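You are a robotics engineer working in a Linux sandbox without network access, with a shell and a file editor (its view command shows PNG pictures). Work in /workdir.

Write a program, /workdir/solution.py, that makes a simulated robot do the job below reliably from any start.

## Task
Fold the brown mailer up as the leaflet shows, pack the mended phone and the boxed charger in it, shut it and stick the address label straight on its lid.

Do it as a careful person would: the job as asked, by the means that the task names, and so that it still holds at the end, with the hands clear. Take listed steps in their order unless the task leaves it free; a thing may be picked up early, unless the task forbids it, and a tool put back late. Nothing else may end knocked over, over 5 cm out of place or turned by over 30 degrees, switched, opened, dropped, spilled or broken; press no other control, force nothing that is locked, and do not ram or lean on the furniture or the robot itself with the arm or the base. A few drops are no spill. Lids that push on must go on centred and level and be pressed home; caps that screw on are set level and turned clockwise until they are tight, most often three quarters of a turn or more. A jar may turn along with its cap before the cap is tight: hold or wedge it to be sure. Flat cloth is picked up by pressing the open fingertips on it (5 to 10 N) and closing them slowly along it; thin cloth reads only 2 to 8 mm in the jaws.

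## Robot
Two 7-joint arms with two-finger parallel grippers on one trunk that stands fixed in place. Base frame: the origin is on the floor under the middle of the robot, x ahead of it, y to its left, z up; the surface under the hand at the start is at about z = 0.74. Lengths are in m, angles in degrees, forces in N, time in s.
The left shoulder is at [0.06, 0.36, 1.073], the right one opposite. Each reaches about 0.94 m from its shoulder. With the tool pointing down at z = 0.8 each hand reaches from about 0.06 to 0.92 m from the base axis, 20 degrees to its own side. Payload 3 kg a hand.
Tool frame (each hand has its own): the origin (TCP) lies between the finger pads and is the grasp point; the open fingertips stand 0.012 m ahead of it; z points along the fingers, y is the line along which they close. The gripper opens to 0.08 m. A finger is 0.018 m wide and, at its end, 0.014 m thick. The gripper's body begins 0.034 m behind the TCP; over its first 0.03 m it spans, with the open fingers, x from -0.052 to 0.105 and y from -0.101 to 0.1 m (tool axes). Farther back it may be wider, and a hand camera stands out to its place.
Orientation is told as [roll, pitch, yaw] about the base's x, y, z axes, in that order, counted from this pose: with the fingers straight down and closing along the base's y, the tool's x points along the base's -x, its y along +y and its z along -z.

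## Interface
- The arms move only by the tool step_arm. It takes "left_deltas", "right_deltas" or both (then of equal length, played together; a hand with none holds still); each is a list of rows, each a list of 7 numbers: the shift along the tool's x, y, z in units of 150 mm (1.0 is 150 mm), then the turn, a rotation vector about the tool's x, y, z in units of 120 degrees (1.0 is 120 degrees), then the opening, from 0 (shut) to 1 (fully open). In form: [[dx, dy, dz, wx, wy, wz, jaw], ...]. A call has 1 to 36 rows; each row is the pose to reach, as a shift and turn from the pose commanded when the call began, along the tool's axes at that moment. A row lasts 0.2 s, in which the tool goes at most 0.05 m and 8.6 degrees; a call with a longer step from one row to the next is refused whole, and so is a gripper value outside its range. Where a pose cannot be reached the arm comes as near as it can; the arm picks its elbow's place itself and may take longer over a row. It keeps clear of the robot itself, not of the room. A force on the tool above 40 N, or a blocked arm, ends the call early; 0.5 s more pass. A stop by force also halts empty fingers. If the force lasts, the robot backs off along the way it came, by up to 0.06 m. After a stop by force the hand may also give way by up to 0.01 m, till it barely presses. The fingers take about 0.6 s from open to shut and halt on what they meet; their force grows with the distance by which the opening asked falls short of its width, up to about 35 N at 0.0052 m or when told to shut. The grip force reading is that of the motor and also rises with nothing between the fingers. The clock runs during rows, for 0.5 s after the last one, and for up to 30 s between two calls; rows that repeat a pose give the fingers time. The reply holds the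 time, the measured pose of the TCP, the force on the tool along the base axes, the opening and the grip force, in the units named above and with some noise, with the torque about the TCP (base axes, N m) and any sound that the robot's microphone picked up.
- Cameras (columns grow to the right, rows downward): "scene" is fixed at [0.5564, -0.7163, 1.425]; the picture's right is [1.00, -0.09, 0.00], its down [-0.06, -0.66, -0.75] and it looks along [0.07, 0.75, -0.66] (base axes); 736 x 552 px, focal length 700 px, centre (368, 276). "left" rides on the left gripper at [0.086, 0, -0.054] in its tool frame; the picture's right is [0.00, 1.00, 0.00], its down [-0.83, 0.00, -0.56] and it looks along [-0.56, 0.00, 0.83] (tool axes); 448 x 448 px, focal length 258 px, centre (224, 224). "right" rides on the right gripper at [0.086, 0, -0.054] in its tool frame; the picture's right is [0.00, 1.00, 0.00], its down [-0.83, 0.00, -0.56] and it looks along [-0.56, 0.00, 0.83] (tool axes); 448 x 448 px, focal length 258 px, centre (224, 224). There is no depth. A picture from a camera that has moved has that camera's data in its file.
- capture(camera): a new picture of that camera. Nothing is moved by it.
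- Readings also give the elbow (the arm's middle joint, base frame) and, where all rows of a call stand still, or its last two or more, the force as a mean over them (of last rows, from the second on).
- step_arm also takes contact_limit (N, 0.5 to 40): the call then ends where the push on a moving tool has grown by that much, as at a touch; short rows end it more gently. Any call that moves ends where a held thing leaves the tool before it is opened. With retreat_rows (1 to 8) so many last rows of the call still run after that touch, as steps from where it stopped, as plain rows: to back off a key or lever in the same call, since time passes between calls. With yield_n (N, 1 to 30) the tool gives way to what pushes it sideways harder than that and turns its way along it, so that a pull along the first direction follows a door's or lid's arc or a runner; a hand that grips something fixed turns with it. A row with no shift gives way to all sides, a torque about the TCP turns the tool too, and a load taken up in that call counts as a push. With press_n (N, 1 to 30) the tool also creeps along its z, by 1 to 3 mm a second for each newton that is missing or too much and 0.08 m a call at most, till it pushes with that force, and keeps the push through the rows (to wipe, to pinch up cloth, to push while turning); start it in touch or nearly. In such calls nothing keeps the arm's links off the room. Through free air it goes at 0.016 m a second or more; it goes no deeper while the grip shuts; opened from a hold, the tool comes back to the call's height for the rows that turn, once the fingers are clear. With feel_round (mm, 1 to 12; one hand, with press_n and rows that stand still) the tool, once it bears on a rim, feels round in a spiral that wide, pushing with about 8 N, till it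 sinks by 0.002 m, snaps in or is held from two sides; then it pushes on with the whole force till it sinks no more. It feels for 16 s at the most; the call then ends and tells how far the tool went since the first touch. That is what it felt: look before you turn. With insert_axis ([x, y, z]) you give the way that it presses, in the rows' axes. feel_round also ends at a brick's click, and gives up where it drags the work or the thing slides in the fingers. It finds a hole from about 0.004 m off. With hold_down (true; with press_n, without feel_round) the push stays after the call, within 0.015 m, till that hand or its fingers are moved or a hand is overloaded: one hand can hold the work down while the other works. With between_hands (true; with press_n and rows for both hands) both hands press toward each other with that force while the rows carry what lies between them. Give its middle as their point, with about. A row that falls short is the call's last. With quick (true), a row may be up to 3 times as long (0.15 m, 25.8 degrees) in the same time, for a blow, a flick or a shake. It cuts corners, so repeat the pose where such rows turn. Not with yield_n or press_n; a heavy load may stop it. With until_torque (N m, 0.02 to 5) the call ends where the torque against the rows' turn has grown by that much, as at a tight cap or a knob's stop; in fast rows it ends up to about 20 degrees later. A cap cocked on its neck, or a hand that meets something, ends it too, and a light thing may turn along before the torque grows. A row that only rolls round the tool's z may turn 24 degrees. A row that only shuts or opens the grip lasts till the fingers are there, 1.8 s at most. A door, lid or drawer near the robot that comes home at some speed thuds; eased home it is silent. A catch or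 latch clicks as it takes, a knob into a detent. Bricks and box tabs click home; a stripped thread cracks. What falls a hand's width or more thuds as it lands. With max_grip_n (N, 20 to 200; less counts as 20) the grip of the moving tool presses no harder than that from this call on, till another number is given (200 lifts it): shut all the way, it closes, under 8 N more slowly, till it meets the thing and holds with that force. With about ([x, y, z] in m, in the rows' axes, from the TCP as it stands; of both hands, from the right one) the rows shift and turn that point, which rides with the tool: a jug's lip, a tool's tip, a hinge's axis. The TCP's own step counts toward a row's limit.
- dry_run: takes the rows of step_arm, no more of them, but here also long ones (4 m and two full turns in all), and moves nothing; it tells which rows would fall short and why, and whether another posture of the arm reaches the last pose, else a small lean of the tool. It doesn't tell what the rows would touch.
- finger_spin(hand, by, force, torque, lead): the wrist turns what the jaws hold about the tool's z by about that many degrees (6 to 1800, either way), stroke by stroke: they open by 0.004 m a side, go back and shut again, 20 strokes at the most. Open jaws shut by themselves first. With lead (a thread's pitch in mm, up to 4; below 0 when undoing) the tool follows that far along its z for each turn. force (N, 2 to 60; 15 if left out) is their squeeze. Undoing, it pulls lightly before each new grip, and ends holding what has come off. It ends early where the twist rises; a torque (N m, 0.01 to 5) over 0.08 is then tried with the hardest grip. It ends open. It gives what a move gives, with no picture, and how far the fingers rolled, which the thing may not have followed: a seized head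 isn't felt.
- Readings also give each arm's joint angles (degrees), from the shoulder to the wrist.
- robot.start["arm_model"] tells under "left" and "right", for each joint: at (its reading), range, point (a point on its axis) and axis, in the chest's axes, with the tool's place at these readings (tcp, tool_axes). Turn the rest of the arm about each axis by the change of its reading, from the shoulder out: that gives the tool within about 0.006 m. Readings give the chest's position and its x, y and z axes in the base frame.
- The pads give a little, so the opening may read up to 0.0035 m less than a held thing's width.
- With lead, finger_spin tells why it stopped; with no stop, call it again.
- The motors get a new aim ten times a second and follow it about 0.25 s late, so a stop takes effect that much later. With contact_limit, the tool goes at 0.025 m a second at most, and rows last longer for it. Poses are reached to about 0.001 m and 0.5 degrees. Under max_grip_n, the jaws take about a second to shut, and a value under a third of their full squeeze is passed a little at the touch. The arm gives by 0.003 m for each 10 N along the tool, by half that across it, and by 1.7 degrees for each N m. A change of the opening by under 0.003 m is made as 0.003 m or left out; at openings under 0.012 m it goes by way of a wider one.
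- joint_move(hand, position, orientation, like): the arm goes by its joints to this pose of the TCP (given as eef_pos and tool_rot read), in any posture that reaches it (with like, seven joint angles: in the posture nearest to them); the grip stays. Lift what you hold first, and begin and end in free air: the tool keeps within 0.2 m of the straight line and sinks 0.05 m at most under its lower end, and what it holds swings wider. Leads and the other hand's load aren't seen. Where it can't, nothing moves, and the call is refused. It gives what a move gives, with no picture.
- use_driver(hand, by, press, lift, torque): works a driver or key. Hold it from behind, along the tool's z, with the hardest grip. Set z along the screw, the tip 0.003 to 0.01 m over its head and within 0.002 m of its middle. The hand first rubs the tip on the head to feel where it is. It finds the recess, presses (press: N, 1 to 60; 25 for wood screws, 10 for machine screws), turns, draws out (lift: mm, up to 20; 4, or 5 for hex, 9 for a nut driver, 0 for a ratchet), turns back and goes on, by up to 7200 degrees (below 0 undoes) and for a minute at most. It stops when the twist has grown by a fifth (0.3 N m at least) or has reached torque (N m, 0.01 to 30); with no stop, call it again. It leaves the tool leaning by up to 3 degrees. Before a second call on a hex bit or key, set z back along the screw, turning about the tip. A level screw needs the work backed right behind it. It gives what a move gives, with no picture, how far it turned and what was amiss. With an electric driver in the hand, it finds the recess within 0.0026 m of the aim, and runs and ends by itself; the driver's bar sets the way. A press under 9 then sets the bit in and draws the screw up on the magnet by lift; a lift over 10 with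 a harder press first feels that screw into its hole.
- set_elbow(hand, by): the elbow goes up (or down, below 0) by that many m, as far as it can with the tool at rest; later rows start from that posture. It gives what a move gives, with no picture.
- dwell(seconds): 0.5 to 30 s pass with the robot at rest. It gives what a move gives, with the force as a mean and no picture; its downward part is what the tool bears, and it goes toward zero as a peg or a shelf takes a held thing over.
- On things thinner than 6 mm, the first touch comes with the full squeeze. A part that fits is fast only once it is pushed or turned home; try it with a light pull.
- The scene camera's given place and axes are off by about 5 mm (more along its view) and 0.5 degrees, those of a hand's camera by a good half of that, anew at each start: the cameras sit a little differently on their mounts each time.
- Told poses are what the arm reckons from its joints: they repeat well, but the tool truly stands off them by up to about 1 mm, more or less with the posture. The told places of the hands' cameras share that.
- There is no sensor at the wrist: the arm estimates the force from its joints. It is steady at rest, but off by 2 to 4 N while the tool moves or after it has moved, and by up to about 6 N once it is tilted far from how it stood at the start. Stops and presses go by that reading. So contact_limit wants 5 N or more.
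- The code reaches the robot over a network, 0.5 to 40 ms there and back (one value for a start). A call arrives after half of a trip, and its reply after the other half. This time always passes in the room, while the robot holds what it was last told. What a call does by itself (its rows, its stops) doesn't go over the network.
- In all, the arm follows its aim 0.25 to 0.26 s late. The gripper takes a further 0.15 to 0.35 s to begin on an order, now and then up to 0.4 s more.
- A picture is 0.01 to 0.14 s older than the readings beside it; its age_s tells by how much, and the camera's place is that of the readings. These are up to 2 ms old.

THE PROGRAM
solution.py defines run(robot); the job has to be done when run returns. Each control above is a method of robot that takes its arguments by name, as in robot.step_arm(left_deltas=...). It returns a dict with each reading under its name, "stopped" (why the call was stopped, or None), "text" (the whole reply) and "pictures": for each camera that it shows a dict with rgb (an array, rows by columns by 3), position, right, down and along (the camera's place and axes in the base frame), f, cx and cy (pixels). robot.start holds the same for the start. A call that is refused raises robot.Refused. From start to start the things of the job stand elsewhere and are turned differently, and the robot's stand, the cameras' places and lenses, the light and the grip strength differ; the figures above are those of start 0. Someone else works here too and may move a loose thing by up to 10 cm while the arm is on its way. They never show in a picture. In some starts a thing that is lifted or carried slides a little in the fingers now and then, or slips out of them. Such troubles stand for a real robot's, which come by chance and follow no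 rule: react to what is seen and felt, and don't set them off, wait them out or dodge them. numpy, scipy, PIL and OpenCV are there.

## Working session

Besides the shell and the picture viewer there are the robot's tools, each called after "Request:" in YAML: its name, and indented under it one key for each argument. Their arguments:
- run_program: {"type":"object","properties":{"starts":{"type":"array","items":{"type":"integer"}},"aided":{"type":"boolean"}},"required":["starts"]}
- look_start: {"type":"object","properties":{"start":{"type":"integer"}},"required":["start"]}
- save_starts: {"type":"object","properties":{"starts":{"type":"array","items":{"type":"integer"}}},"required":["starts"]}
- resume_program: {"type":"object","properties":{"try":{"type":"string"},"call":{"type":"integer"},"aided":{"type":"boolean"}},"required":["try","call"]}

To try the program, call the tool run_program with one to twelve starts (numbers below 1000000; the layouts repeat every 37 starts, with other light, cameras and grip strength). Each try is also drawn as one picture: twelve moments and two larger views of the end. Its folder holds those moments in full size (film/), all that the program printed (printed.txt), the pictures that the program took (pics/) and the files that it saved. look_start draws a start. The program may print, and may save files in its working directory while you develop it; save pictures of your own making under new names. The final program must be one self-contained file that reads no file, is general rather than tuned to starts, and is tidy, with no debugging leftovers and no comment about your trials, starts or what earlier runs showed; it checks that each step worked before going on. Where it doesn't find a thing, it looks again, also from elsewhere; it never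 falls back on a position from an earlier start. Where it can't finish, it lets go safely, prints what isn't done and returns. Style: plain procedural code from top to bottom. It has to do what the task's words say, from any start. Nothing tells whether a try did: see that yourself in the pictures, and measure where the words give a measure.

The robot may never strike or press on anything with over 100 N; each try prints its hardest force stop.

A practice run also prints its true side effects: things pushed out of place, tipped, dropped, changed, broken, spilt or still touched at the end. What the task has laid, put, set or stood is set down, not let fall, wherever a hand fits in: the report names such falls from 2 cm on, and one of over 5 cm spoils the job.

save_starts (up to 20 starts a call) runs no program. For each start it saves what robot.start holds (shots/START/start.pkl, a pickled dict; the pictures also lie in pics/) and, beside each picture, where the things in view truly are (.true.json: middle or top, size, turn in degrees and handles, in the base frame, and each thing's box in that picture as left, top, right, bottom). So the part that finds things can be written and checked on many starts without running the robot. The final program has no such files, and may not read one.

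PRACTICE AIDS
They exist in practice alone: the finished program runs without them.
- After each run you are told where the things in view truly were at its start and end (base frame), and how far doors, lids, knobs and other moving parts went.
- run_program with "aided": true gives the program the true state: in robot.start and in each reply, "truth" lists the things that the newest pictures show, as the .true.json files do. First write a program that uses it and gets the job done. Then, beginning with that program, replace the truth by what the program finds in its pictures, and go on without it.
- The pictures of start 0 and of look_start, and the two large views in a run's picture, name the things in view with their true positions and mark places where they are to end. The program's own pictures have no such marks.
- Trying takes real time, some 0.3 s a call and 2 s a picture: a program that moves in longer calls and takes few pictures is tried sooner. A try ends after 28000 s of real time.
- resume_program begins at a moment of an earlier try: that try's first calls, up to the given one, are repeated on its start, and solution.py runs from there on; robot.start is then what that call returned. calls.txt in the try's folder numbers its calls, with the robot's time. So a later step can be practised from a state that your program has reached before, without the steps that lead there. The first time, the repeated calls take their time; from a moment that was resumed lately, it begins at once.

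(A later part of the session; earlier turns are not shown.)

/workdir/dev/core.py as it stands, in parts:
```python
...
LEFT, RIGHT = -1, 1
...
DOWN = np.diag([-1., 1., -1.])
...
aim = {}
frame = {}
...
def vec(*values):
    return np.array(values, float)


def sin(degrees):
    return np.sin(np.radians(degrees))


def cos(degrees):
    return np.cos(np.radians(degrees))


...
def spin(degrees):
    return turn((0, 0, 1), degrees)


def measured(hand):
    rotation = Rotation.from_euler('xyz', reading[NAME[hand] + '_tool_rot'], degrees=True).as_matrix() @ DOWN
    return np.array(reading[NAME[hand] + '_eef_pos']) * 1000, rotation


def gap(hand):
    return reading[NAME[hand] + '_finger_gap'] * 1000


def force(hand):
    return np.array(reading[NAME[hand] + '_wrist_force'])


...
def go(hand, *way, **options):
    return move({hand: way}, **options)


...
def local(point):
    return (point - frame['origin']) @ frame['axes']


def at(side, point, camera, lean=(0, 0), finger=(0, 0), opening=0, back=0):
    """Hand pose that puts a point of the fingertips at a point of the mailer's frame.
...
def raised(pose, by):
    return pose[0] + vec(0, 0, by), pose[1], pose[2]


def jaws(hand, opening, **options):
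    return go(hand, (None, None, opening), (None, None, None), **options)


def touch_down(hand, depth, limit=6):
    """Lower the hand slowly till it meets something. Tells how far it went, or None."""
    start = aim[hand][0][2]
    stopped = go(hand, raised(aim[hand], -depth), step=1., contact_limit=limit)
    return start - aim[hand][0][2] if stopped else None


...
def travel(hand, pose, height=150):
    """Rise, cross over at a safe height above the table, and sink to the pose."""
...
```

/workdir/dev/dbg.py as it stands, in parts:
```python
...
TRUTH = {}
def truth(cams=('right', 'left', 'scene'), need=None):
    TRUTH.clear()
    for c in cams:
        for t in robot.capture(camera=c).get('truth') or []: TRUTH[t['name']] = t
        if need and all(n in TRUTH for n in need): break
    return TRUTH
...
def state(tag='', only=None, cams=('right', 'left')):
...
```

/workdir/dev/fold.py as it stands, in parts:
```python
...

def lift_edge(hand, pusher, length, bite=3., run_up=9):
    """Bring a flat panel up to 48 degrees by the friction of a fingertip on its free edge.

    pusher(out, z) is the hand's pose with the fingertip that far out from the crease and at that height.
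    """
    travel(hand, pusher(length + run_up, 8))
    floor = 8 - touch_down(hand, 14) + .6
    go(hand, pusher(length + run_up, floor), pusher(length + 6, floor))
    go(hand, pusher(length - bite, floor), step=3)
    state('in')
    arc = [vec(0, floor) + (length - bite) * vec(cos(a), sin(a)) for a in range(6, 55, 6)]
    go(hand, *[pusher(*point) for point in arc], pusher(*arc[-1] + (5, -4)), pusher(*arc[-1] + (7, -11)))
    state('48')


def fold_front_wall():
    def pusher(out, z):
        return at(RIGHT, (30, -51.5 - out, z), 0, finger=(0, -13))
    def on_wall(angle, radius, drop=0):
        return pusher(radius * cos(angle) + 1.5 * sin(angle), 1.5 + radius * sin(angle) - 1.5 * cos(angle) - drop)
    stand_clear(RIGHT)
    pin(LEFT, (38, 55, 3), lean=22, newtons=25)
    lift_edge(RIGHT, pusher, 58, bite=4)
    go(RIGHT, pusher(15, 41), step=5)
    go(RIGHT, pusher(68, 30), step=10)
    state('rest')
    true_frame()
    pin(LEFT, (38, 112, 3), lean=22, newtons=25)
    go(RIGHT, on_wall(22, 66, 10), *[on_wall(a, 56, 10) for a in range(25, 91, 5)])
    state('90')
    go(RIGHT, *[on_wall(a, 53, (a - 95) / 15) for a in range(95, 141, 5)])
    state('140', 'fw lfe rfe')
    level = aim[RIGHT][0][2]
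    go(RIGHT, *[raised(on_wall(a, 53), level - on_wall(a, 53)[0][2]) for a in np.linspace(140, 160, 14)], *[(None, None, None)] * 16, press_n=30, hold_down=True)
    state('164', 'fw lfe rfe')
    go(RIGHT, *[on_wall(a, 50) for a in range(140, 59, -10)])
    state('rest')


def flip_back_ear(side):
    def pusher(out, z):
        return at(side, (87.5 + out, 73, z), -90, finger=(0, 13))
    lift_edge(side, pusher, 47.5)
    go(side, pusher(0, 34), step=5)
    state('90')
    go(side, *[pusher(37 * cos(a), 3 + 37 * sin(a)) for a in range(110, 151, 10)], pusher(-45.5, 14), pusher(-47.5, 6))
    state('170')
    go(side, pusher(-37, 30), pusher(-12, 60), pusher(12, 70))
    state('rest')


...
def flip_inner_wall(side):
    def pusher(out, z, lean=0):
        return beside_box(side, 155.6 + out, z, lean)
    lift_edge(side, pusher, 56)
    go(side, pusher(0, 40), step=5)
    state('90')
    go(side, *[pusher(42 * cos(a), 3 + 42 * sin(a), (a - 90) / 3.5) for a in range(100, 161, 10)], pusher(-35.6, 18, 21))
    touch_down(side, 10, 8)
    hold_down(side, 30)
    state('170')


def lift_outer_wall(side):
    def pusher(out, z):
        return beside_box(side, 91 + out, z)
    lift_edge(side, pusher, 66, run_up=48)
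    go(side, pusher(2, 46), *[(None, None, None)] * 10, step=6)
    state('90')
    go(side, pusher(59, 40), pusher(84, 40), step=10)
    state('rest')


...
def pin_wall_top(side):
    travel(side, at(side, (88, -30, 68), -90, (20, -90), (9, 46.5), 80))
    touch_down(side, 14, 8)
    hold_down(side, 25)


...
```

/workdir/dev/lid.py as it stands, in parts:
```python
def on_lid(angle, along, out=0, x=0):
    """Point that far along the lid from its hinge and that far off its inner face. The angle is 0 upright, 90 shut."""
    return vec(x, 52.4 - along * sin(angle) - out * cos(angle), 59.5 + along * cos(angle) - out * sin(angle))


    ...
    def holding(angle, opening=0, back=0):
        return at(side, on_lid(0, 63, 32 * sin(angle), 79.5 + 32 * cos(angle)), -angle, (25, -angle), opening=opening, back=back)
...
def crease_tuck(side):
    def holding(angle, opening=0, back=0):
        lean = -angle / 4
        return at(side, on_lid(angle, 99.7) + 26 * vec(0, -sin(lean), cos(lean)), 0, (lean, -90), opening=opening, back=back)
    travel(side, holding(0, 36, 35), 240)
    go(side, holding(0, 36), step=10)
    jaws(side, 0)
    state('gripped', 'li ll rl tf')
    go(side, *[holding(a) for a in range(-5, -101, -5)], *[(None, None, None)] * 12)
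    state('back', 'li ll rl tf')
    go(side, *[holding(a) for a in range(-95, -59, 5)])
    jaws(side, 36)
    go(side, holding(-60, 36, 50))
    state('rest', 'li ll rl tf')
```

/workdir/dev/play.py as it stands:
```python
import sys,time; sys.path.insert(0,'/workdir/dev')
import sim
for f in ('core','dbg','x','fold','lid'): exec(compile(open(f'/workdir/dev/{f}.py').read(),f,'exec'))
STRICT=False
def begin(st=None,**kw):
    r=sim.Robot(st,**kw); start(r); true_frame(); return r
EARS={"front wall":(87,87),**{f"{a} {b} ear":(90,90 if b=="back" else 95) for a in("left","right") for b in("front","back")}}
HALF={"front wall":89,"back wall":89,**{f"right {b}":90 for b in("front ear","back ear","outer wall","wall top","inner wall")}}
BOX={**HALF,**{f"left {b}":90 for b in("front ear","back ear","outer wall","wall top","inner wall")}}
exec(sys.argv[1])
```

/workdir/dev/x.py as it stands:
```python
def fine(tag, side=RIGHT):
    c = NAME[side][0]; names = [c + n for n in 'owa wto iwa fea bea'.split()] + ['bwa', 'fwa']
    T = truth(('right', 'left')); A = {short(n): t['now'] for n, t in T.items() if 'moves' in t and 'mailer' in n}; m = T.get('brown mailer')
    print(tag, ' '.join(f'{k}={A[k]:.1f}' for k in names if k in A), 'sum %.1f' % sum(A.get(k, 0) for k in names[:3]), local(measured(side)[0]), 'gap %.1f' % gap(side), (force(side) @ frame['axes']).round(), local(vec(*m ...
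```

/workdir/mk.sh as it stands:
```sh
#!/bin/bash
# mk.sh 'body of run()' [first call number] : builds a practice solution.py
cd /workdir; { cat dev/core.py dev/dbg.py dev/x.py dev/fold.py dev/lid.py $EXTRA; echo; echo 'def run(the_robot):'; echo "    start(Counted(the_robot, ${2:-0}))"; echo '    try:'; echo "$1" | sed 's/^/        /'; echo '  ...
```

```bash
cd /workdir && python3 - <<'E'
s=open('dev/fold.py').read()
old=s[s.index('def lift_edge'):s.index('def fold_front_wall')]
new='''def lift_edge(hand, pusher, length, bite=3., run_up=9):
    """Stand a flat panel up: kink it by the friction of a fingertip on its free edge, then push from under the edge.

    pusher(out, z) is the hand's pose with the fingertip that far out from the crease and at that height.
    """
    travel(hand, pusher(length + run_up, 8))
    floor = 8 - touch_down(hand, 14) + .6
    go(hand, pusher(length + run_up, floor), pusher(length + 6, floor))
    go(hand, pusher(length - bite, floor), step=3)
    state('in')
    go(hand, *[pusher((length - bite) * cos(a), floor + (length - bite) * sin(a)) for a in range(6, 61, 6)])
    state('60')
    go(hand, pusher(length + 12, length * .8), pusher(length + 12, floor + 14), pusher(length + 8, floor + 4), step=15)
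    state('rest')
    go(hand, *[pusher(length * cos(a) + 1.5 * sin(a), floor + max(4, length * sin(a) - 14)) for a in range(18, 91, 6)])
    state('90')


'''
s=s.replace(old,new)
s=s.replace("""    go(RIGHT, pusher(15, 41), step=5)
    go(RIGHT, pusher(68, 30), step=10)
    state('rest')
""","""    go(RIGHT, pusher(40, 40), pusher(68, 30), step=10)
    state('rest')
""")
s=s.replace("""    go(side, pusher(0, 34), step=5)
    state('90')
""","")
s=s.replace("""    go(side, pusher(0, 40), step=5)
    state('90')
""","")
s=s.replace("""    go(side, pusher(2, 46), *[(None, None, None)] * 10, step=6)
    state('90')
""","""    go(side, *[(None, None, None)] * 8)
""")
open('dev/fold.py','w').write(s)
E
python3 dev/play.py "
r=begin(lock=HALF,angles={'left front ear':(88,95),'left back ear':(88,90)}); r.view.update(az=-150,el=25,c=(-80,0,70),w=420)
pin_wall_top(RIGHT); flip_inner_wall(LEFT); lift_outer_wall(LEFT); r.sheet(8,4)" | sed 's/bwa=89 fwa=89//;s/rbea.*rwto=90//' | cut -c1-230
```

```text
in:  lbea=90 lfea=95  | d=(1,0,1) dyaw=0 tilt=0 | L[-14   0   0] R[ 3  0 25]   | L.pad-/liwa=17 L.pad-/table=6 R.pad+/rwto=25
60:  lbea=90 lfea=95 liwa=57  | d=(1,0,2) dyaw=0 tilt=0 | L[-8  1 11] R[ 2  0 25]   | L.pad-/liwa=19 R.pad+/rwto=25
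rest:  lbea=90 lfea=95 liwa=27  | d=(1,0,2) dyaw=0 tilt=0 | R[ 1  0 25]   | L.pad-/liwa=13 R.pad+/rwto=25
90:  lbea=90 lfea=95 liwa=80 lwto=7  | d=(1,0,1) dyaw=0 tilt=0 | R[ 1  0 25]   | L.pad+/liwa=2 L.pad-/liwa=2 R.pad+/rwto=25
170:  lbea=90 lfea=95 liwa=157 lwto=23  | d=(1,-0,2) dyaw=0 tilt=0 | L[ 4  1 30] R[ 1  0 25]   | L.pad-/liwa=30 R.pad+/rwto=25 liwa/lowa=45
in:  lbea=90 lfea=95 liwa=108 lwto=8  | d=(1,0,2) dyaw=0 tilt=0 | L[-13   0   1] R[ 1  0 25]   | L.pad-/liwa=28 L.pad-/table=6 R.pad+/rwto=25 liwa/lowa=43
60:  lbea=90 lfea=95 liwa=99 lowa=60 lwto=7  | d=(1,0,2) dyaw=0 tilt=0 | R[ 1  0 25]   | L.pad-/liwa=13 L.pad-/lwto=10 R.pad+/rwto=25
rest:  lbea=90 lfea=95 liwa=102 lowa=28 lwto=6  | d=(1,0,2) dyaw=0 tilt=0 | R[ 1  0 25]   | L.pad-/lwto=2 R.pad+/rwto=25
90:  lbea=90 lfea=95 liwa=98 lowa=89 lwto=6  | d=(1,0,1) dyaw=0 tilt=0 | R[ 1  0 25]   | L.pad+/lwto=1 L.pad-/lwto=2 R.pad+/rwto=25
rest:  lbea=90 lfea=95 liwa=98 lowa=50 lwto=6  | d=(1,0,2) dyaw=0 tilt=0 | R[ 1  0 25]   | R.pad+/rwto=25
```

```bash
cd /workdir && python3 dev/play.py "
r=begin(lock=BOX); r.view.update(az=-60,el=25,c=(0,30,110),w=480)
pin_wall_top(LEFT); crease_wing(RIGHT); travel(RIGHT, at(RIGHT,(200,-60,200),-90),240); go(LEFT,raised(aim[LEFT],10)); pin_wall_top(RIGHT); crease_wing(LEFT); crease_tuck(LEFT); r.save('creased'); r.sheet(12,4)" | cut -c1-230
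```

```text
gripped: liwa=90 llwi=-0 li=1 rlwi=0 tfl=-0 | d=(0,0,2) dyaw=0 tilt=0 | L[-1  0 25]   | L.pad-/lwto=25 R.pad+/rlwi=21 R.pad-/rlwi=21
112: liwa=90 llwi=-0 li=-2 rlwi=111 tfl=-10 | d=(0,-1,2) dyaw=-1 tilt=0 | L[-1  0 25] R[5 1 3]   | L.pad-/lwto=26 R.body/tfl=8 R.pad+/rlwi=22 R.pad-/rlwi=25
rest: liwa=90 llwi=-0 li=0 rlwi=65 tfl=-1 | d=(0,-1,2) dyaw=-0 tilt=0 | L[-1  0 25]   | L.pad-/lwto=26 R.body/tfl=5 R.pad+/rlwi=24 R.pad-/rlwi=24
gripped: liwa=90 llwi=0 li=1 rlwi=65 tfl=-1 | d=(0,-1,2) dyaw=-0 tilt=0 | R[ 1  0 25]   | L.pad+/llwi=21 L.pad-/llwi=21 L.pad-/lwto=25 R.pad+/rwto=25
112: liwa=90 llwi=111 li=-2 rlwi=65 tfl=-10 | d=(-0,-1,1) dyaw=0 tilt=0 | L[-1  0  3] R[ 1  0 25]   | L.body/tfl=7 L.pad+/llwi=25 L.pad-/llwi=24 R.pad+/rwto=25
rest: liwa=90 llwi=65 li=0 rlwi=65 tfl=-1 | d=(-0,-1,2) dyaw=-0 tilt=0 | R[ 1  0 25]   | L.body/tfl=5 L.pad+/llwi=23 L.pad-/llwi=25 R.pad+/rwto=25
gripped: liwa=90 llwi=65 li=0 rlwi=65 tfl=1 | d=(-0,-1,2) dyaw=-0 tilt=0 | R[ 1  0 25]   | L.pad+/tfl=28 L.pad-/tfl=28 R.pad+/rwto=25
back: liwa=90 llwi=65 li=-97 rlwi=65 tfl=123 | d=(-1,-2,3) dyaw=0 tilt=1 | L[-3  4  1] R[ 2 -1 25]   | L.pad+/tfl=30 L.pad-/tfl=27 R.pad+/rwto=26
rest: liwa=90 llwi=65 li=-60 rlwi=65 tfl=74 | d=(-1,-0,2) dyaw=-0 tilt=1 | R[ 0  2 25]   | L.pad+/tfl=25 L.pad-/tfl=31 R.pad+/rwto=26 rbea/riwa=9
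```

View /workdir/view/a.png

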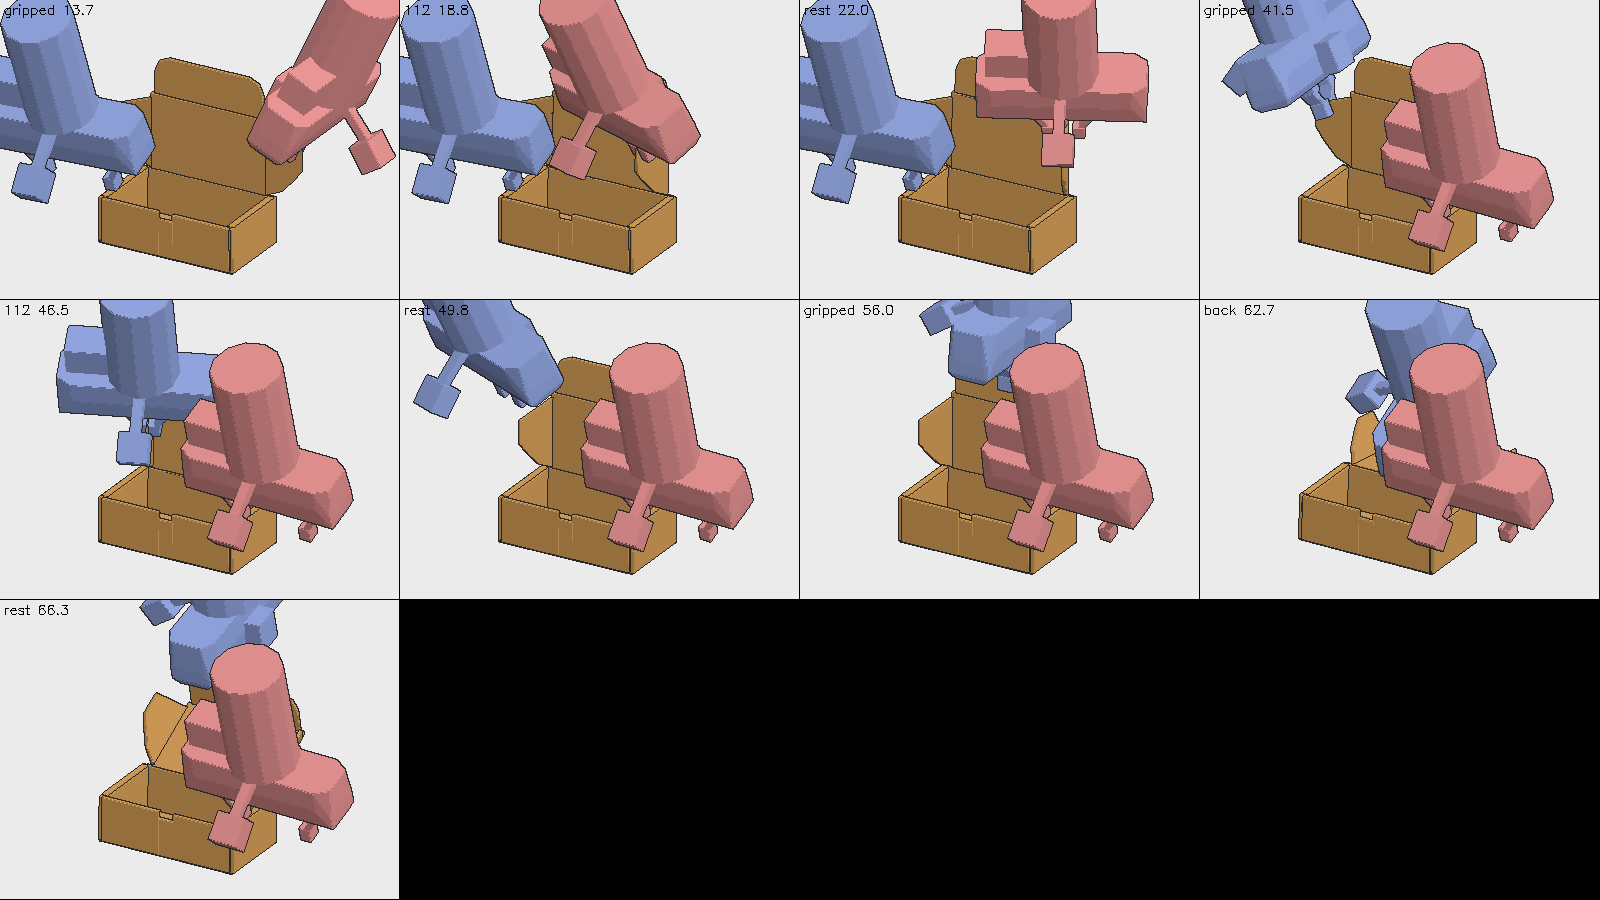

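```bash
cd /workdir && tail -18 runs/036_start2/solution.py; tail -16 runs/044_start2/solution.py
./mk.sh "true_frame()
hold_back_wall()
travel(RIGHT, at(RIGHT,(50,-52.6,38),0,(12,-10),opening=40)); jaws(RIGHT,0); let_go(RIGHT)
mark('held'); true_frame()
lock_side(RIGHT)
mark('locked'); true_frame()
pin_wall_top(RIGHT)
go(LEFT, raised(aim[LEFT], 40))
mark('left'); true_frame()
flip_inner_wall(LEFT)
lift_outer_wall(LEFT)
mark('lock'); true_frame()
lock_side(LEFT)
mark('wings'); true_frame()
crease_wing(LEFT)
travel(LEFT, at(LEFT,(200,-60,200),-90),240)
go(RIGHT,raised(aim[RIGHT],10)); stand_clear(RIGHT); pin_wall_top(LEFT)
mark('wing2'); true_frame()
crease_wing(RIGHT)
mark('tuck'); true_frame()
crease_tuck(RIGHT)" 261
```

```text
    go(RIGHT, *[pusher(a) for a in range(85, 0, -12)])
    state('rest')


def pin_wall_top(side):
    travel(side, at(side, (88, -10, 68), -90, (0, 0), (0, 46.5), 80))
    touch_down(side, 14, 8)
    hold_down(side, 25)

def run(the_robot):
    start(Counted(the_robot, 77))
    try:
        true_frame(); fold_front_wall()
        stand_clear(RIGHT); true_frame(); mark('ears'); grip_front_wall(LEFT); true_frame(); fold_front_ear(RIGHT); let_go(LEFT)
        stand_clear(LEFT); true_frame(); grip_front_wall(RIGHT); true_frame(); fold_front_ear(LEFT); let_go(RIGHT)
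        stand_clear(RIGHT); true_frame(); mark('side'); pin_side(LEFT); true_frame()
        flip_inner_wall(RIGHT); stand_clear(LEFT); true_frame(); raise_back_wall(); true_frame(); pin_side(LEFT); true_frame(); lift_outer_wall(RIGHT); stand_clear(RIGHT); true_frame(); mark('hold'); hold_back_wall(); true_frame(); bend_lid_back(); mark('lock'); true_frame(); lock_side(RIGHT)
    except Trouble as t: print("TROUBLE", t)
    go(LEFT, (hinge + turn(frame['axes'][:, 0], -degrees) @ (place - hinge), rotation, None), (None, None, None), step=2)
def fine(tag, names='rowa rwto riwa rfea rbea bwa fwa'):
    T = truth(('right', 'left')); A = {short(n): t['now'] for n, t in T.items() if 'moves' in t and 'mailer' in n}
    print(tag, ' '.join(f'{k}={A[k]:.1f}' for k in names.split() if k in A), 'sum %.1f' % sum(A.get(k, 0) for k in names.split()[:3]), local(measured(RIGHT)[0]), 'gap %.1f' % gap(RIGHT), 'grip', reading['right_finger_force'], force(RIGHT) @ frame['axes'])

def run(the_robot):
    start(Counted(the_robot, 283))
    try:
        true_frame()
        travel(RIGHT, at(RIGHT, (50, -52.6, 38), 0, (12, -10), opening=40))
        jaws(RIGHT, 0)
        let_go(RIGHT)
        fine('free')
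        mark('lock')
        lock_side(RIGHT)
    except Trouble as t: print("TROUBLE", t)
```

Request:
resume_program:
  try: "036_start2"
  call: 261
  aided: true

```text
start 2: the program ran to its end; ended at 541 s after 218 calls; force stops 0; side effects: parcel left side is still touched; parcel left roll is still touched; parcel left inner is still touched; picture: runs/047_start2/film.png
truly, at the start (base frame, m): brown mailer middle [0.515, -0.114, 0.741], turned -87.0 degrees; mended phone middle [0.464, 0.164, 0.748], turned -140.0 degrees; brown mailer inside top [0.519, -0.114, 0.743], turned -87.0 degrees; boxed charger middle [0.675, 0.098, 0.749], turned -34.0 degrees; address label middle [0.684, -0.37, 0.815], turned -94.0 degrees; brown mailer right inner wall middle [0.524, -0.298, 0.741], turned to -0.0 degrees (shut 90.0, open 0.0); brown mailer right wall top middle [0.522, -0.266, 0.741], turned to -0.0 degrees (shut 90.0, open 0.0); brown mailer right outer wall middle [0.521, -0.234, 0.741], turned to -0.0 degrees (shut 90.0, open 0.0); label feeder middle [0.729, -0.374, 0.777], turned -94.0 degrees; brown mailer right back ear middle [0.599, -0.22, 0.741], turned to 0.0 degrees (shut 90.0, open 0.0); keypad middle [0.615, 0.37, 0.756], turned -90.0 degrees; brown mailer right front ear middle [0.441, -0.228, 0.741], turned to -0.0 degrees (shut 90.0, open 0.0); brown mailer right lid wing middle [0.68, -0.207, 0.741], turned to 0.0 degrees (shut 90.0, open 0.0); brown mailer left lid wing middle [0.67, -0.006, 0.741], turned to 0.0 degrees (shut 90.0, open 0.0); brown mailer left inner wall middle [0.507, 0.07, 0.741], turned to -0.0 degrees (shut 90.0, open 0.0); brown mailer left back ear middle [0.589, -0.001, 0.741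], turned to 0.0 degrees (shut 90.0, open 0.0)
truly, at the end (base frame, m): brown mailer middle [0.528, -0.135, 0.741], turned -89.0 degrees; mended phone middle [0.464, 0.164, 0.748], turned -139.0 degrees; brown mailer inside top [0.532, -0.135, 0.743], turned -89.0 degrees; boxed charger middle [0.675, 0.098, 0.749], turned -34.0 degrees; brown mailer left wall top middle [0.526, -0.048, 0.8], turned to 88.8 degrees (shut 90.0, open 0.0); brown mailer tuck flap middle [0.656, -0.133, 0.88], turned to 68.7 degrees (shut 90.0, open 0.0); brown mailer left front ear middle [0.497, -0.048, 0.769], turned to 90.2 degrees (shut 90.0, open 0.0); brown mailer left outer wall middle [0.526, -0.044, 0.771], turned to 90.4 degrees (shut 90.0, open 0.0); brown mailer left inner wall middle [0.526, -0.051, 0.771], turned to 90.9 degrees (shut 90.0, open 0.0); brown mailer lid middle [0.621, -0.134, 0.827], turned to -56.3 degrees (shut 90.0, open 0.0); brown mailer left lid wing middle [0.609, -0.044, 0.843], turned to 60.3 degrees (shut 90.0, open 0.0); brown mailer right lid wing middle [0.612, -0.224, 0.843], turned to 60.1 degrees (shut 90.0, open 0.0); brown mailer front wall middle [0.476, -0.136, 0.77], turned to 89.5 degrees (shut 90.0, open 0.0); brown mailer back wall middle [0.579, -0.134, 0.771], turned to 90.0 degrees (shut 90.0, open 0.0); brown mailer right wall top middle [0.529, -0.223, 0.8], turned to 88.0 degrees (shut 90.0, open 0.0); brown mailer right inner wall middle [0.529, -0.219, 0.772], turned to 91.3 degrees (shut 90.0, open 0.0)
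truly, parts that move: brown mailer right inner wall turns from 90 (shut) to 0 (open) degrees: -0 at the start, -0 to 154.9 on the way, 91.3 at the end; brown mailer right wall top turns from 90 (shut) to 0 (open) degrees: -0 at the start, -0 to 91 on the way, 88 at the end; brown mailer right outer wall turns from 90 (shut) to 0 (open) degrees: -0 at the start, -0.3 to 90.5 on the way, 89.5 at the end; brown mailer right back ear turns from 90 (shut) to 0 (open) degrees: 0 at the start, 0 to 90 on the way, 90 at the end; brown mailer right front ear turns from 90 (shut) to 0 (open) degrees: -0 at the start, -78.8 to 172 on the way, 89.4 at the end; brown mailer right lid wing turns from 90 (shut) to 0 (open) degrees: 0 at the start, -3.6 to 111.6 on the way, 60.1 at the end; brown mailer left lid wing turns from 90 (shut) to 0 (open) degrees: 0 at the start, 0 to 112 on the way, 60.3 at the end; brown mailer left inner wall turns from 90 (shut) to 0 (open) degrees: -0 at the start, -0 to 154.8 on the way, 90.9 at the end
 rfea=90 riwa=90 rowa=90 rwto=89 | d=(0,0,1) dyaw=0 tilt=0 | R[-1  0 25] sw 46 64  
== lock @378
90: bwa=88 fwa=89 lfea=93 liwa=89 lowa=87 lwto=10 rfea=90 riwa=90 rowa=90 rwto=89 | d=(0,0,2) dyaw=0 tilt=1 | L[-3 -2  2] R[ 0 -2 26] sw 72 64  
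230 lowa=89.1 lwto=13.5 liwa=127.6 lfea=92.9 lbea=89.4 bwa=88.4 fwa=88.8 sum 230.2 [-82.  -12.5  50.6] gap 26.0 [-2. -0.  3.] [0. 1.]
== 230 @389
268 lowa=90.5 lwto=32.8 liwa=131.9 lfea=90.2 lbea=90.2 bwa=88.4 fwa=88.9 sum 255.2 [-84.5 -12.8  43.6] gap 15.1 [10. -2.  8.] [0. 1.]
squeezed lowa=90.5 lwto=54.8 liwa=123.3 lfea=90.0 bwa=88.5 fwa=89.0 sum 268.6 [-87.3 -13.1  41.5] gap 9.1 [-4. -6. 21.] [0. 1.]
== rolled @397
pressed lowa=90.4 lwto=59.5 liwa=120.0 lfea=89.9 bwa=88.5 fwa=89.1 sum 269.9 [-87.4 -13.   41. ] gap 8.8 [-2. -6. 19.] [0. 1.]
pressed lowa=90.4 lwto=59.6 liwa=119.9 lfea=89.9 bwa=88.5 fwa=89.1 sum 269.9 [-87.4 -13.   41. ] gap 8.8 [ 1. -4. 10.] [0. 1.]
pressed lowa=90.5 lwto=69.4 liwa=106.2 lfea=92.2 bwa=88.5 fwa=89.0 sum 266.1 [-85.8 -12.4  28.9] gap 12.2 [-6. -8. 31.] [0. 1.]
pressed lowa=90.5 lwto=69.4 liwa=106.2 lfea=92.2 bwa=88.5 fwa=89.0 sum 266.1 [-85.9 -12.4  28.9] gap 12.2 [-2. -6. 21.] [0. 1.]
pressed lowa=90.0 lwto=70.2 liwa=109.9 lfea=89.5 bwa=88.5 fwa=89.1 sum 270.1 [-87.7 -12.5  29.1] gap 9.1 [-1. -3. 10.] [0. 1.]
   SOUND 413 ['heard: click']
pressed lowa=90.4 lwto=90.4 liwa=90.0 lfea=90.0 bwa=89.0 fwa=89.3 sum 270.8 [-86.4 -12.3  26.6] gap 11.4 [-4. -6. 29.] [0. 1.]
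rest lowa=89.5 lwto=88.9 liwa=90.4 lfea=89.4 bwa=89.1 fwa=89.3 sum 268.8 [-88.4 -12.5  84.3] gap 30.4 [ 1. -1. -0.] [0. 1.]
== wings @419
gripped: liwa=91 llwi=0 li=1 rlwi=-1 tfl=-1 | d=(0,0,1) dyaw=0 tilt=0 | R[-1 -2 24] sw 67 64  
112: liwa=91 llwi=112 li=-0 rlwi=-1 tfl=-1 | d=(0,0,1) dyaw=0 tilt=0 | L[-3 -4  0] R[-1 -1 25] sw 37 64  
rest: liwa=91 llwi=60 li=-0 rlwi=-1 tfl=-1 | d=(0,0,1) dyaw=0 tilt=0 | R[-1  0 24] sw 38 64  
== wing2 @447
gripped: liwa=91 llwi=60 li=0 rlwi=-0 tfl=-1 | d=(1,-0,2) dyaw=0 tilt=0 | L[-2 -3 24] sw 54 70  
112: llwi=60 li=-1 rlwi=112 tfl=-1 | d=(2,-1,2) dyaw=-1 tilt=0 | L[-2 -3 25] R[ 4 -1  0] sw 54 38  
rest: liwa=91 llwi=60 li=-0 rlwi=60 tfl=-1 | d=(2,-1,1) dyaw=0 tilt=0 | L[-2 -3 24] sw 54 42  
== tuck @463
gripped: liwa=91 llwi=60 li=-0 rlwi=60 tfl=-0 | d=(0,0,1) dyaw=0 tilt=0 | L[-2 -2 24] sw 54 63  
back: llwi=60 li=-99 rlwi=60 tfl=125 | d=(0,1,1) dyaw=0 tilt=0 | L[-2 -2 24] R[0 3 2] sw 54 63  
rest: liwa=91 llwi=60 li=-56 rlwi=60 tfl=69 | d=(0,1,1) dyaw=0 tilt=0 | L[-1 -2 25] sw 54 62
```

```bash
cd /workdir
python3 - <<'E'
s=open('dev/lid.py').read()
s=s.replace("""        lean = -angle / 4
""","""        lean = -angle / 8
""").replace("range(-5, -101, -5)","range(-5, -116, -5)").replace("range(-95, -59, 5)","range(-110, -69, 5)").replace("holding(-60, 36, 50)","holding(-70, 36, 50)")
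s+='''

def pick(thing, bite):
    """Take a thing across its width with the left hand."""
    place, yaw, (width, _, height) = thing
    bearing = (yaw + 90 - 135 + 90) % 180 + 45
    pose = vec(*place[:2], frame['origin'][2] + height - bite + 12), spin(bearing - 180) @ DOWN, 76
    travel(LEFT, pose, 200)
    jaws(LEFT, 0)
    print('   gap', gap(LEFT), force(LEFT))
    go(LEFT, raised(aim[LEFT], 120), step=25)
    print('   gap', gap(LEFT), force(LEFT))


def put_in(camera, z, opening):
    travel(LEFT, at(LEFT, (0, 2, 100), camera), 200)
    go(LEFT, at(LEFT, (0, 2, z + 12), camera), step=10)
    state('above', 'li ll rl tf')
    print('   touch', touch_down(LEFT, 14, 5), local(measured(LEFT)[0]))
    state('down', 'li ll rl tf')
    jaws(LEFT, opening)
    go(LEFT, raised(aim[LEFT], 120), step=15)
    state('out', 'li ll rl tf')
    for n in ('mended phone', 'boxed charger'):
        if n in TRUTH: print('   ', n, local(vec(*TRUTH[n]['centre']) * 1000), TRUTH[n]['yaw'], TRUTH[n].get('tilt'))


def stand_lid_up(side):
    def pusher(angle, gap=0):
        return at(side, on_lid(angle, 99.7, x=20) + (0, 2 + gap, np.interp(angle, (-70, -40, 0), (8, -8, -14))), -90, finger=(9, 0))
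    travel(side, pusher(-72, 12), 240)
    go(side, *[pusher(a) for a in range(-70, 23, 4)], *[(None, None, None)] * 10)
    state('up', 'li ll rl tf')
    go(side, *[pusher(a) for a in range(14, -35, -8)])
    go(side, raised(aim[side], 80))
    state('rest', 'li ll rl tf')
'''
open('dev/lid.py','w').write(s)
E
cat >> dev/dbg.py <<'E'
def true_thing(n):
    t = truth(need=[n])[n]; return vec(*t['centre']) * 1000, t['yaw'], (50, 118, 17) if 'phone' in n else (52, 74, 19)
E
python3 dev/play.py "
r=begin(lock=BOX,angles={'left lid wing':(60,60),'right lid wing':(60,60)}); r.view.update(az=0,el=10,c=(0,50,90),w=400)
r.put('mended phone',(.464,.164,.7485),spin(-140)); r.put('boxed charger',(.675,.098,.7495),spin(-34))
pin_wall_top(LEFT); crease_tuck(RIGHT); stand_clear(RIGHT); go(LEFT,raised(aim[LEFT],10))
pick(true_thing('boxed charger'),7); put_in(-90,15,66); pick(true_thing('mended phone'),8); put_in(0,31,56); pin_wall_top(LEFT); stand_lid_up(RIGHT); r.save('packed'); r.sheet(12,4)" | cut -c1-230
```

```text
gripped: liwa=90 llwi=60 li=1 rlwi=60 tfl=0 | d=(0,0,2) dyaw=0 tilt=0 | L[-1  0 25]   | L.pad-/lwto=25 R.pad+/tfl=21 R.pad-/tfl=21
back: liwa=90 llwi=66 li=-111 rlwi=66 tfl=127 | d=(0,-1,2) dyaw=-1 tilt=0 | L[-2 -1 25] R[3 9 2]   | L.pad-/lwto=26 R.pad+/tfl=25 R.pad-/tfl=32 bwa/llwi=17 bwa/rlwi=17
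rest: liwa=90 llwi=60 li=-71 rlwi=60 tfl=77 | d=(1,1,2) dyaw=0 tilt=0 | L[ 0  1 25]   | L.pad-/lwto=28 R.pad+/tfl=33 R.pad-/tfl=29 bwa/llwi=16 bwa/rlwi=16
   gap 51.94684516707579 [ 0. -0. -0.]
   gap 51.94652779334791 [-0.   0.  -0.4]
above: liwa=90 llwi=60 li=-71 rlwi=60 tfl=77 | d=(1,1,1) dyaw=0 tilt=0 |    | L.pad+/bch=22 L.pad-/bch=22 L.pad-/lwto=25
   touch 11.975087534484032 [-0.  2. 27.]
down: liwa=90 llwi=60 li=-71 rlwi=60 tfl=77 | d=(1,1,1) dyaw=0 tilt=0 |    | L.pad+/bch=21 L.pad-/bch=21 base/bch=5
out: liwa=90 llwi=60 li=-71 rlwi=60 tfl=77 | d=(1,1,1) dyaw=0 tilt=0 |    | L.pad+/bch=21 L.pad-/bch=21
    mended phone [-224.   -56.     8.5] -140.0 0
    boxed charger [-0.   2.  12.5] 90.0 0
   gap 49.96933759472843 [-0.  0. -0.]
   gap 49.96921852992934 [ 0.   0.  -0.9]
above: liwa=90 llwi=60 li=-71 rlwi=60 tfl=77 | d=(1,1,1) dyaw=0 tilt=0 |    | L.pad+/mph=21 L.pad-/mph=21
   touch 11.96270094197348 [ 0.  2. 43.]
down: liwa=90 llwi=60 li=-71 rlwi=60 tfl=77 | d=(1,1,1) dyaw=0 tilt=0 |    | L.pad+/mph=21 L.pad-/mph=21 base/bch=6 bch/mph=5
out: liwa=90 llwi=60 li=-71 rlwi=60 tfl=77 | d=(1,1,1) dyaw=0 tilt=0 |    | L.pad+/mph=21 L.pad-/mph=21 base/bch=2 bch/mph=1
    mended phone [ 0.   2.  30.5] -180.0 0
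    boxed charger [-0.   2.  12.5] 90.0 0
up: liwa=90 llwi=60 li=-7 rlwi=60 tfl=132 | d=(1,1,1) dyaw=0 tilt=0 | L[-1  0 25]   | L.pad-/lwto=25 R.pad+/tfl=8 R.pad-/tfl=5 base/bch=2 bch/mph=1
rest: liwa=90 llwi=60 li=-40 rlwi=60 tfl=82 | d=(1,1,1) dyaw=0 tilt=0 | L[-1  0 25]   | L.pad-/lwto=25 R.pad+/tfl=2 base/bch=1
```

View /workdir/view/a.png

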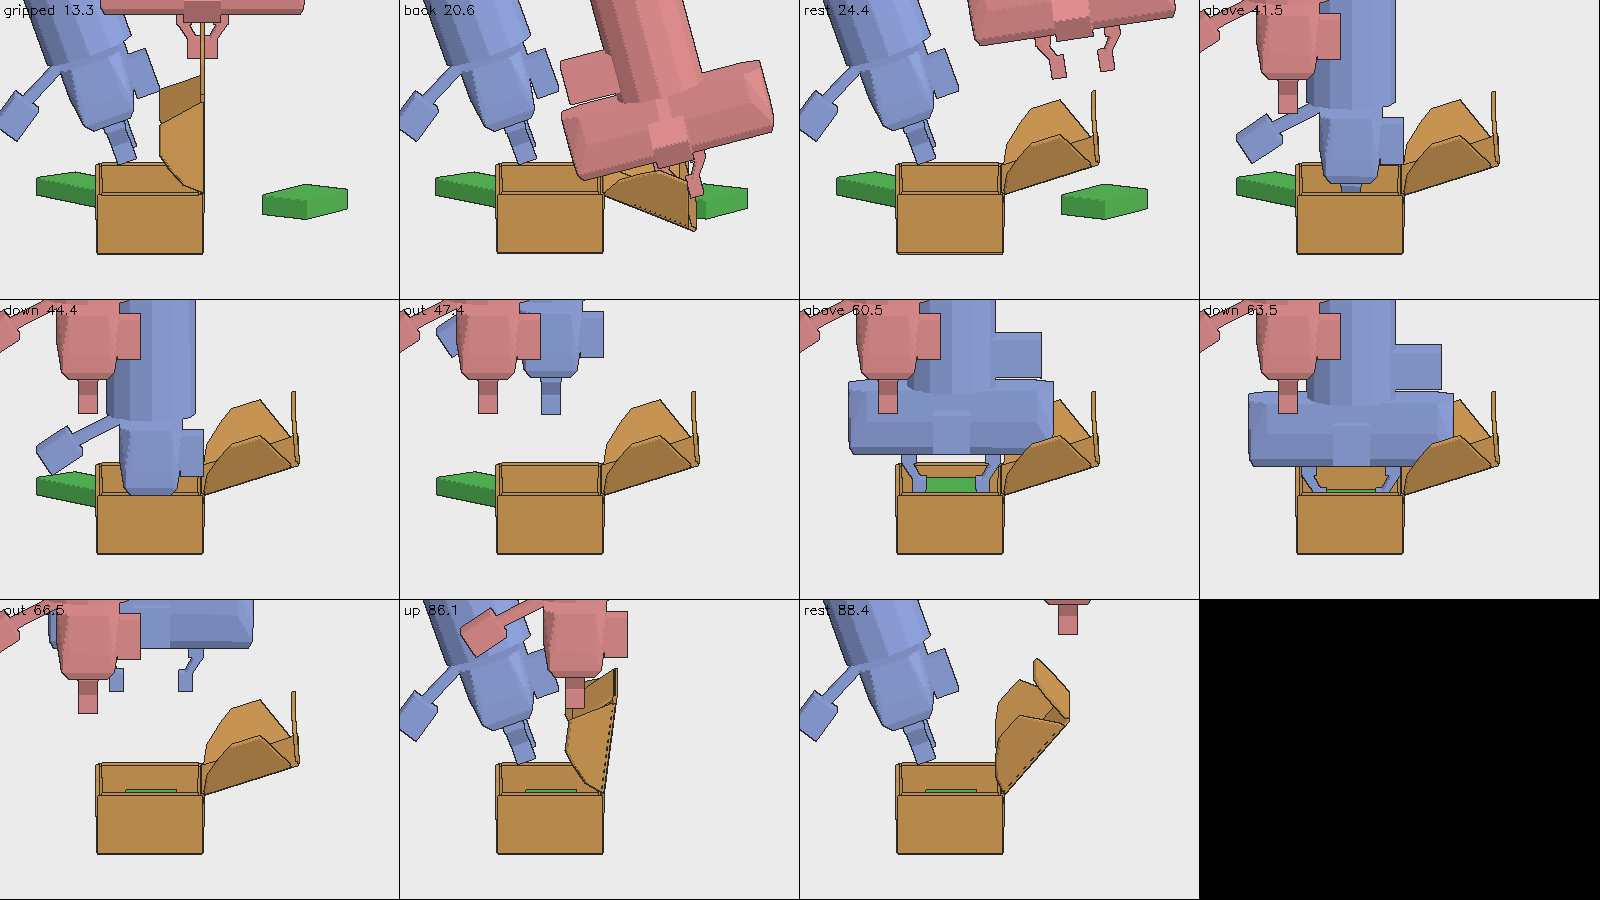

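```bash
cd /workdir && python3 - <<'E'
s=open('dev/lid.py').read()
s=s.replace("range(-5, -116, -5)","range(-8, -109, -5)").replace("range(-110, -69, 5)","range(-100, -64, 5)").replace("holding(-70, 36, 50)","holding(-65, 36, 50)").replace("-angle / 8","-angle / 6")
s=s.replace("""on_lid(angle, 99.7, x=20) + (0, 2 + gap, np.interp(angle, (-70, -40, 0), (8, -8, -14))), -90, finger=(9, 0))""","""on_lid(angle, 99.7, x=20) + (0, gap - 1, -14), -90, (np.interp(angle, (-60, 0), (22, 0)), 90), (9, 0))""")
s=s.replace("pusher(-72, 12), 240","pusher(-66, 30), 240").replace("range(-70, 23, 4)","range(-66, 23, 4)")
open('dev/lid.py','w').write(s)
E
python3 dev/play.py "
r=begin(lock=BOX,angles={'left lid wing':(60,60),'right lid wing':(60,60),'lid':(-62,-62),'tuck flap':(70,70)}); r.view.update(az=0,el=10,c=(0,50,90),w=400)
r.put('boxed charger',(.52,-.06,.7526),spin(90)); r.put('mended phone',(.52,-.06,.7707),spin(0)); r.film=5
pin_wall_top(LEFT); r.frames=[]; stand_lid_up(RIGHT); r.save('packed'); r.sheet(8,4)" | cut -c1-230
./mk.sh "true_frame()
crease_tuck(RIGHT); stand_clear(RIGHT); go(LEFT,raised(aim[LEFT],10))
mark('pack'); true_frame()
pick(true_thing('boxed charger'),7); put_in(-90,15,66); pick(true_thing('mended phone'),8); put_in(0,31,56)
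mark('packed'); true_frame()
pin_wall_top(LEFT); stand_lid_up(RIGHT)" 463
```

```text
up: liwa=90 llwi=60 li=22 rlwi=60 tfl=40 | d=(2,-8,1) dyaw=-4 tilt=0 | L[ -2 -10  25]   | L.body/tfl=20 L.pad-/lwto=25 R.pad+/lid=25 R.pad-/lid=1 base/bch=5 bch/mph=3
rest: liwa=90 llwi=60 li=6 rlwi=60 tfl=54 | d=(2,-8,1) dyaw=-4 tilt=0 | L[-1 -2 25]   | L.body/tfl=1 L.pad-/lwto=25 R.pad+/lid=2 base/bch=1
```

```bash
cd /workdir && sed -i 's/at(side, (88, -30, 68), -90, (20, -90), (9, 46.5), 80)/at(side, (88, y, 68), -90, (lean, -90), (9, 46.5), 80)/; s/def pin_wall_top(side):/def pin_wall_top(side, y=-30, lean=20):/' dev/fold.py
python3 dev/play.py "
r=begin(lock=BOX,angles={'left lid wing':(60,60),'right lid wing':(60,60),'lid':(-62,-62),'tuck flap':(70,70)}); r.view.update(az=0,el=10,c=(0,50,90),w=400)
r.put('boxed charger',(.52,-.06,.7526),spin(90)); r.put('mended phone',(.52,-.06,.7707),spin(0)); r.film=5
pin_wall_top(LEFT,-44,25); r.frames=[]; stand_lid_up(RIGHT); r.save('packed'); r.sheet(8,4)" | cut -c1-230
./mk.sh "true_frame()
crease_tuck(RIGHT); stand_clear(RIGHT); go(LEFT,raised(aim[LEFT],10))
mark('pack'); true_frame()
pick(true_thing('boxed charger'),7); put_in(-90,15,66); pick(true_thing('mended phone'),8); put_in(0,31,56)
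mark('packed'); true_frame()
pin_wall_top(LEFT,-44,25); stand_lid_up(RIGHT)" 463
```

```text
up: liwa=90 llwi=58 li=26 rlwi=57 tfl=70 | d=(1,-1,2) dyaw=-1 tilt=0 | L[-1 -1 25]   | L.body/tfl=4 L.pad-/lwto=26 R.pad+/lid=6 R.pad-/lid=2 base/bch=5 bch/mph=3 llwi/lwto=8 rlwi/rwto=8
rest: liwa=90 llwi=60 li=9 rlwi=60 tfl=70 | d=(1,-1,2) dyaw=-1 tilt=0 | L[-1  0 25]   | L.pad-/lwto=25 R.pad+/lid=2 base/bch=1 llwi/lwto=5 rlwi/rwto=5
```

Request:
resume_program:
  try: "047_start2"
  call: 463
  aided: true

```text
start 2: the program ran to its end; ended at 629 s after 75 calls; force stops 0; side effects: parcel left roll is still touched; picture: runs/048_start2/film.png
truly, at the start (base frame, m): brown mailer middle [0.515, -0.114, 0.741], turned -87.0 degrees; mended phone middle [0.464, 0.164, 0.748], turned -140.0 degrees; brown mailer inside top [0.519, -0.114, 0.743], turned -87.0 degrees; boxed charger middle [0.675, 0.098, 0.749], turned -34.0 degrees; address label middle [0.684, -0.37, 0.815], turned -94.0 degrees; brown mailer right inner wall middle [0.524, -0.298, 0.741], turned to -0.0 degrees (shut 90.0, open 0.0); brown mailer right wall top middle [0.522, -0.266, 0.741], turned to -0.0 degrees (shut 90.0, open 0.0); brown mailer right outer wall middle [0.521, -0.234, 0.741], turned to -0.0 degrees (shut 90.0, open 0.0); label feeder middle [0.729, -0.374, 0.777], turned -94.0 degrees; brown mailer right back ear middle [0.599, -0.22, 0.741], turned to 0.0 degrees (shut 90.0, open 0.0); keypad middle [0.615, 0.37, 0.756], turned -90.0 degrees; brown mailer right front ear middle [0.441, -0.228, 0.741], turned to -0.0 degrees (shut 90.0, open 0.0); brown mailer right lid wing middle [0.68, -0.207, 0.741], turned to 0.0 degrees (shut 90.0, open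 0.0); brown mailer left lid wing middle [0.67, -0.006, 0.741], turned to 0.0 degrees (shut 90.0, open 0.0); brown mailer left inner wall middle [0.507, 0.07, 0.741], turned to -0.0 degrees (shut 90.0, open 0.0); brown mailer left back ear middle [0.589, -0.001, 0.741], turned to 0.0 degrees (shut 90.0, open 0.0)
truly, at the end (base frame, m): brown mailer middle [0.525, -0.137, 0.742], turned -91.0 degrees; mended phone middle [0.526, -0.136, 0.77], turned 179.0 degrees; address label middle [0.684, -0.37, 0.815], turned -94.0 degrees; brown mailer left wall top middle [0.526, -0.05, 0.799], turned to 93.0 degrees (shut 90.0, open 0.0); brown mailer left front ear middle [0.497, -0.049, 0.769], turned to 90.0 degrees (shut 90.0, open 0.0); brown mailer left outer wall middle [0.526, -0.046, 0.771], turned to 90.4 degrees (shut 90.0, open 0.0); brown mailer left lid wing middle [0.552, -0.047, 0.847], turned to 59.8 degrees (shut 90.0, open 0.0); brown mailer tuck flap middle [0.539, -0.137, 0.905], turned to 68.9 degrees (shut 90.0, open 0.0); brown mailer lid middle [0.569, -0.137, 0.849], turned to 5.5 degrees (shut 90.0, open 0.0); brown mailer front wall middle [0.473, -0.136, 0.77], turned to 89.6 degrees (shut 90.0, open 0.0); brown mailer right lid wing middle [0.55, -0.227, 0.847], turned to 58.4 degrees (shut 90.0, open 0.0); brown mailer back wall middle [0.576, -0.137, 0.771], turned to 91.0 degrees (shut 90.0, open 0.0); brown mailer right outer wall middle [0.524, -0.228, 0.771], turned to 89.5 degrees (shut 90.0, open 0.0); leaflet middle [0.909, -0.186, 0.873], turned -91.0 degrees; label feeder middle [0.729, -0.374, 0.777], turned -94.0 degrees; keypad middle [0.615, 0.37, 0.756], turned -90.0 degrees
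truly, parts that move: brown mailer right inner wall turns from 90 (shut) to 0 (open) degrees: -0 at the start, -0 to 130.2 on the way, 89.9 at the end; brown mailer right wall top turns from 90 (shut) to 0 (open) degrees: -0 at the start, -0 to 91 on the way, 89.3 at the end; brown mailer right outer wall turns from 90 (shut) to 0 (open) degrees: -0 at the start, -0 to 90.5 on the way, 89.5 at the end; brown mailer right back ear turns from 90 (shut) to 0 (open) degrees: 0 at the start, 0 to 90.4 on the way, 89.5 at the end; brown mailer right front ear turns from 90 (shut) to 0 (open) degrees: -0 at the start, -0 to 94.2 on the way, 89.4 at the end; brown mailer right lid wing turns from 90 (shut) to 0 (open) degrees: 0 at the start, -3.6 to 111.6 on the way, 58.4 at the end; brown mailer left lid wing turns from 90 (shut) to 0 (open) degrees: 0 at the start, 0 to 112 on the way, 59.8 at the end; brown mailer left inner wall turns from 90 (shut) to 0 (open) degrees: -0 at the start, -0 to 154.8 on the way, 87.4 at the end
gripped: liwa=91 llwi=60 li=-0 rlwi=60 tfl=-0 | d=(0,0,1) dyaw=0 tilt=0 | L[-1 -2 24] sw 54 63  
back: liwa=91 llwi=60 li=-106 rlwi=60 tfl=126 | d=(0,0,1) dyaw=0 tilt=0 | L[-1 -2 26] sw 54 65  
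rest: liwa=91 llwi=60 li=-61 rlwi=60 tfl=69 | d=(0,0,1) dyaw=0 tilt=0 | L[-3 -2 25] sw 54 63  
== pack @483
   gap 51.5 [-3.1  0.9 -0.2]
   gap 51.5 [-2.4  0.2  0.2]
above: liwa=91 llwi=60 li=-61 rlwi=60 | d=(-1,0,1) dyaw=0 tilt=0 | L[ 0 -3  1] sw 59 69  
   touch None [ 0.4  1.7 27.2]
down: liwa=91 llwi=60 li=-61 rlwi=60 | d=(0,0,2) dyaw=0 tilt=0 | L[ 2 -1  4] sw 59 69  
out: liwa=91 llwi=60 li=-61 rlwi=60 tfl=69 | d=(0,0,1) dyaw=0 tilt=0 | L[ 1 -3  0] sw 56 69  
    mended phone [-300.1  -57.8    8. ] -139.0 0
    boxed charger [ 1.  1. 12.] 91.0 0
   gap 49.7 [-2.9  0.1 -0.3]
   gap 49.7 [-1.8 -0.8 -0.9]
above: liwa=91 llwi=60 li=-61 rlwi=60 | d=(0,0,1) dyaw=0 tilt=0 |  sw 60 69  
   touch 11.5 [-0.8  1.4 43.5]
down: liwa=91 llwi=60 li=-69 | d=(0,0,2) dyaw=0 tilt=0 |  sw 60 69  
out: liwa=91 llwi=60 li=-61 rlwi=60 tfl=69 | d=(0,0,1) dyaw=0 tilt=0 |  sw 56 69  
    mended phone [-2.  2. 30.] -179.0 0
    boxed charger [ 1.  1. 12.] 91.0 0
== packed @522
up: liwa=87 llwi=60 li=23 rlwi=58 tfl=69 | d=(2,-2,2) dyaw=-2 tilt=0 | L[-2 -3 24] R[1 3 0] sw 44 3  
rest: liwa=87 llwi=60 li=6 rlwi=58 tfl=69 | d=(2,-2,2) dyaw=-2 tilt=0 | L[-1 -2 23] R[-1 -1 -3] sw 44 5
```

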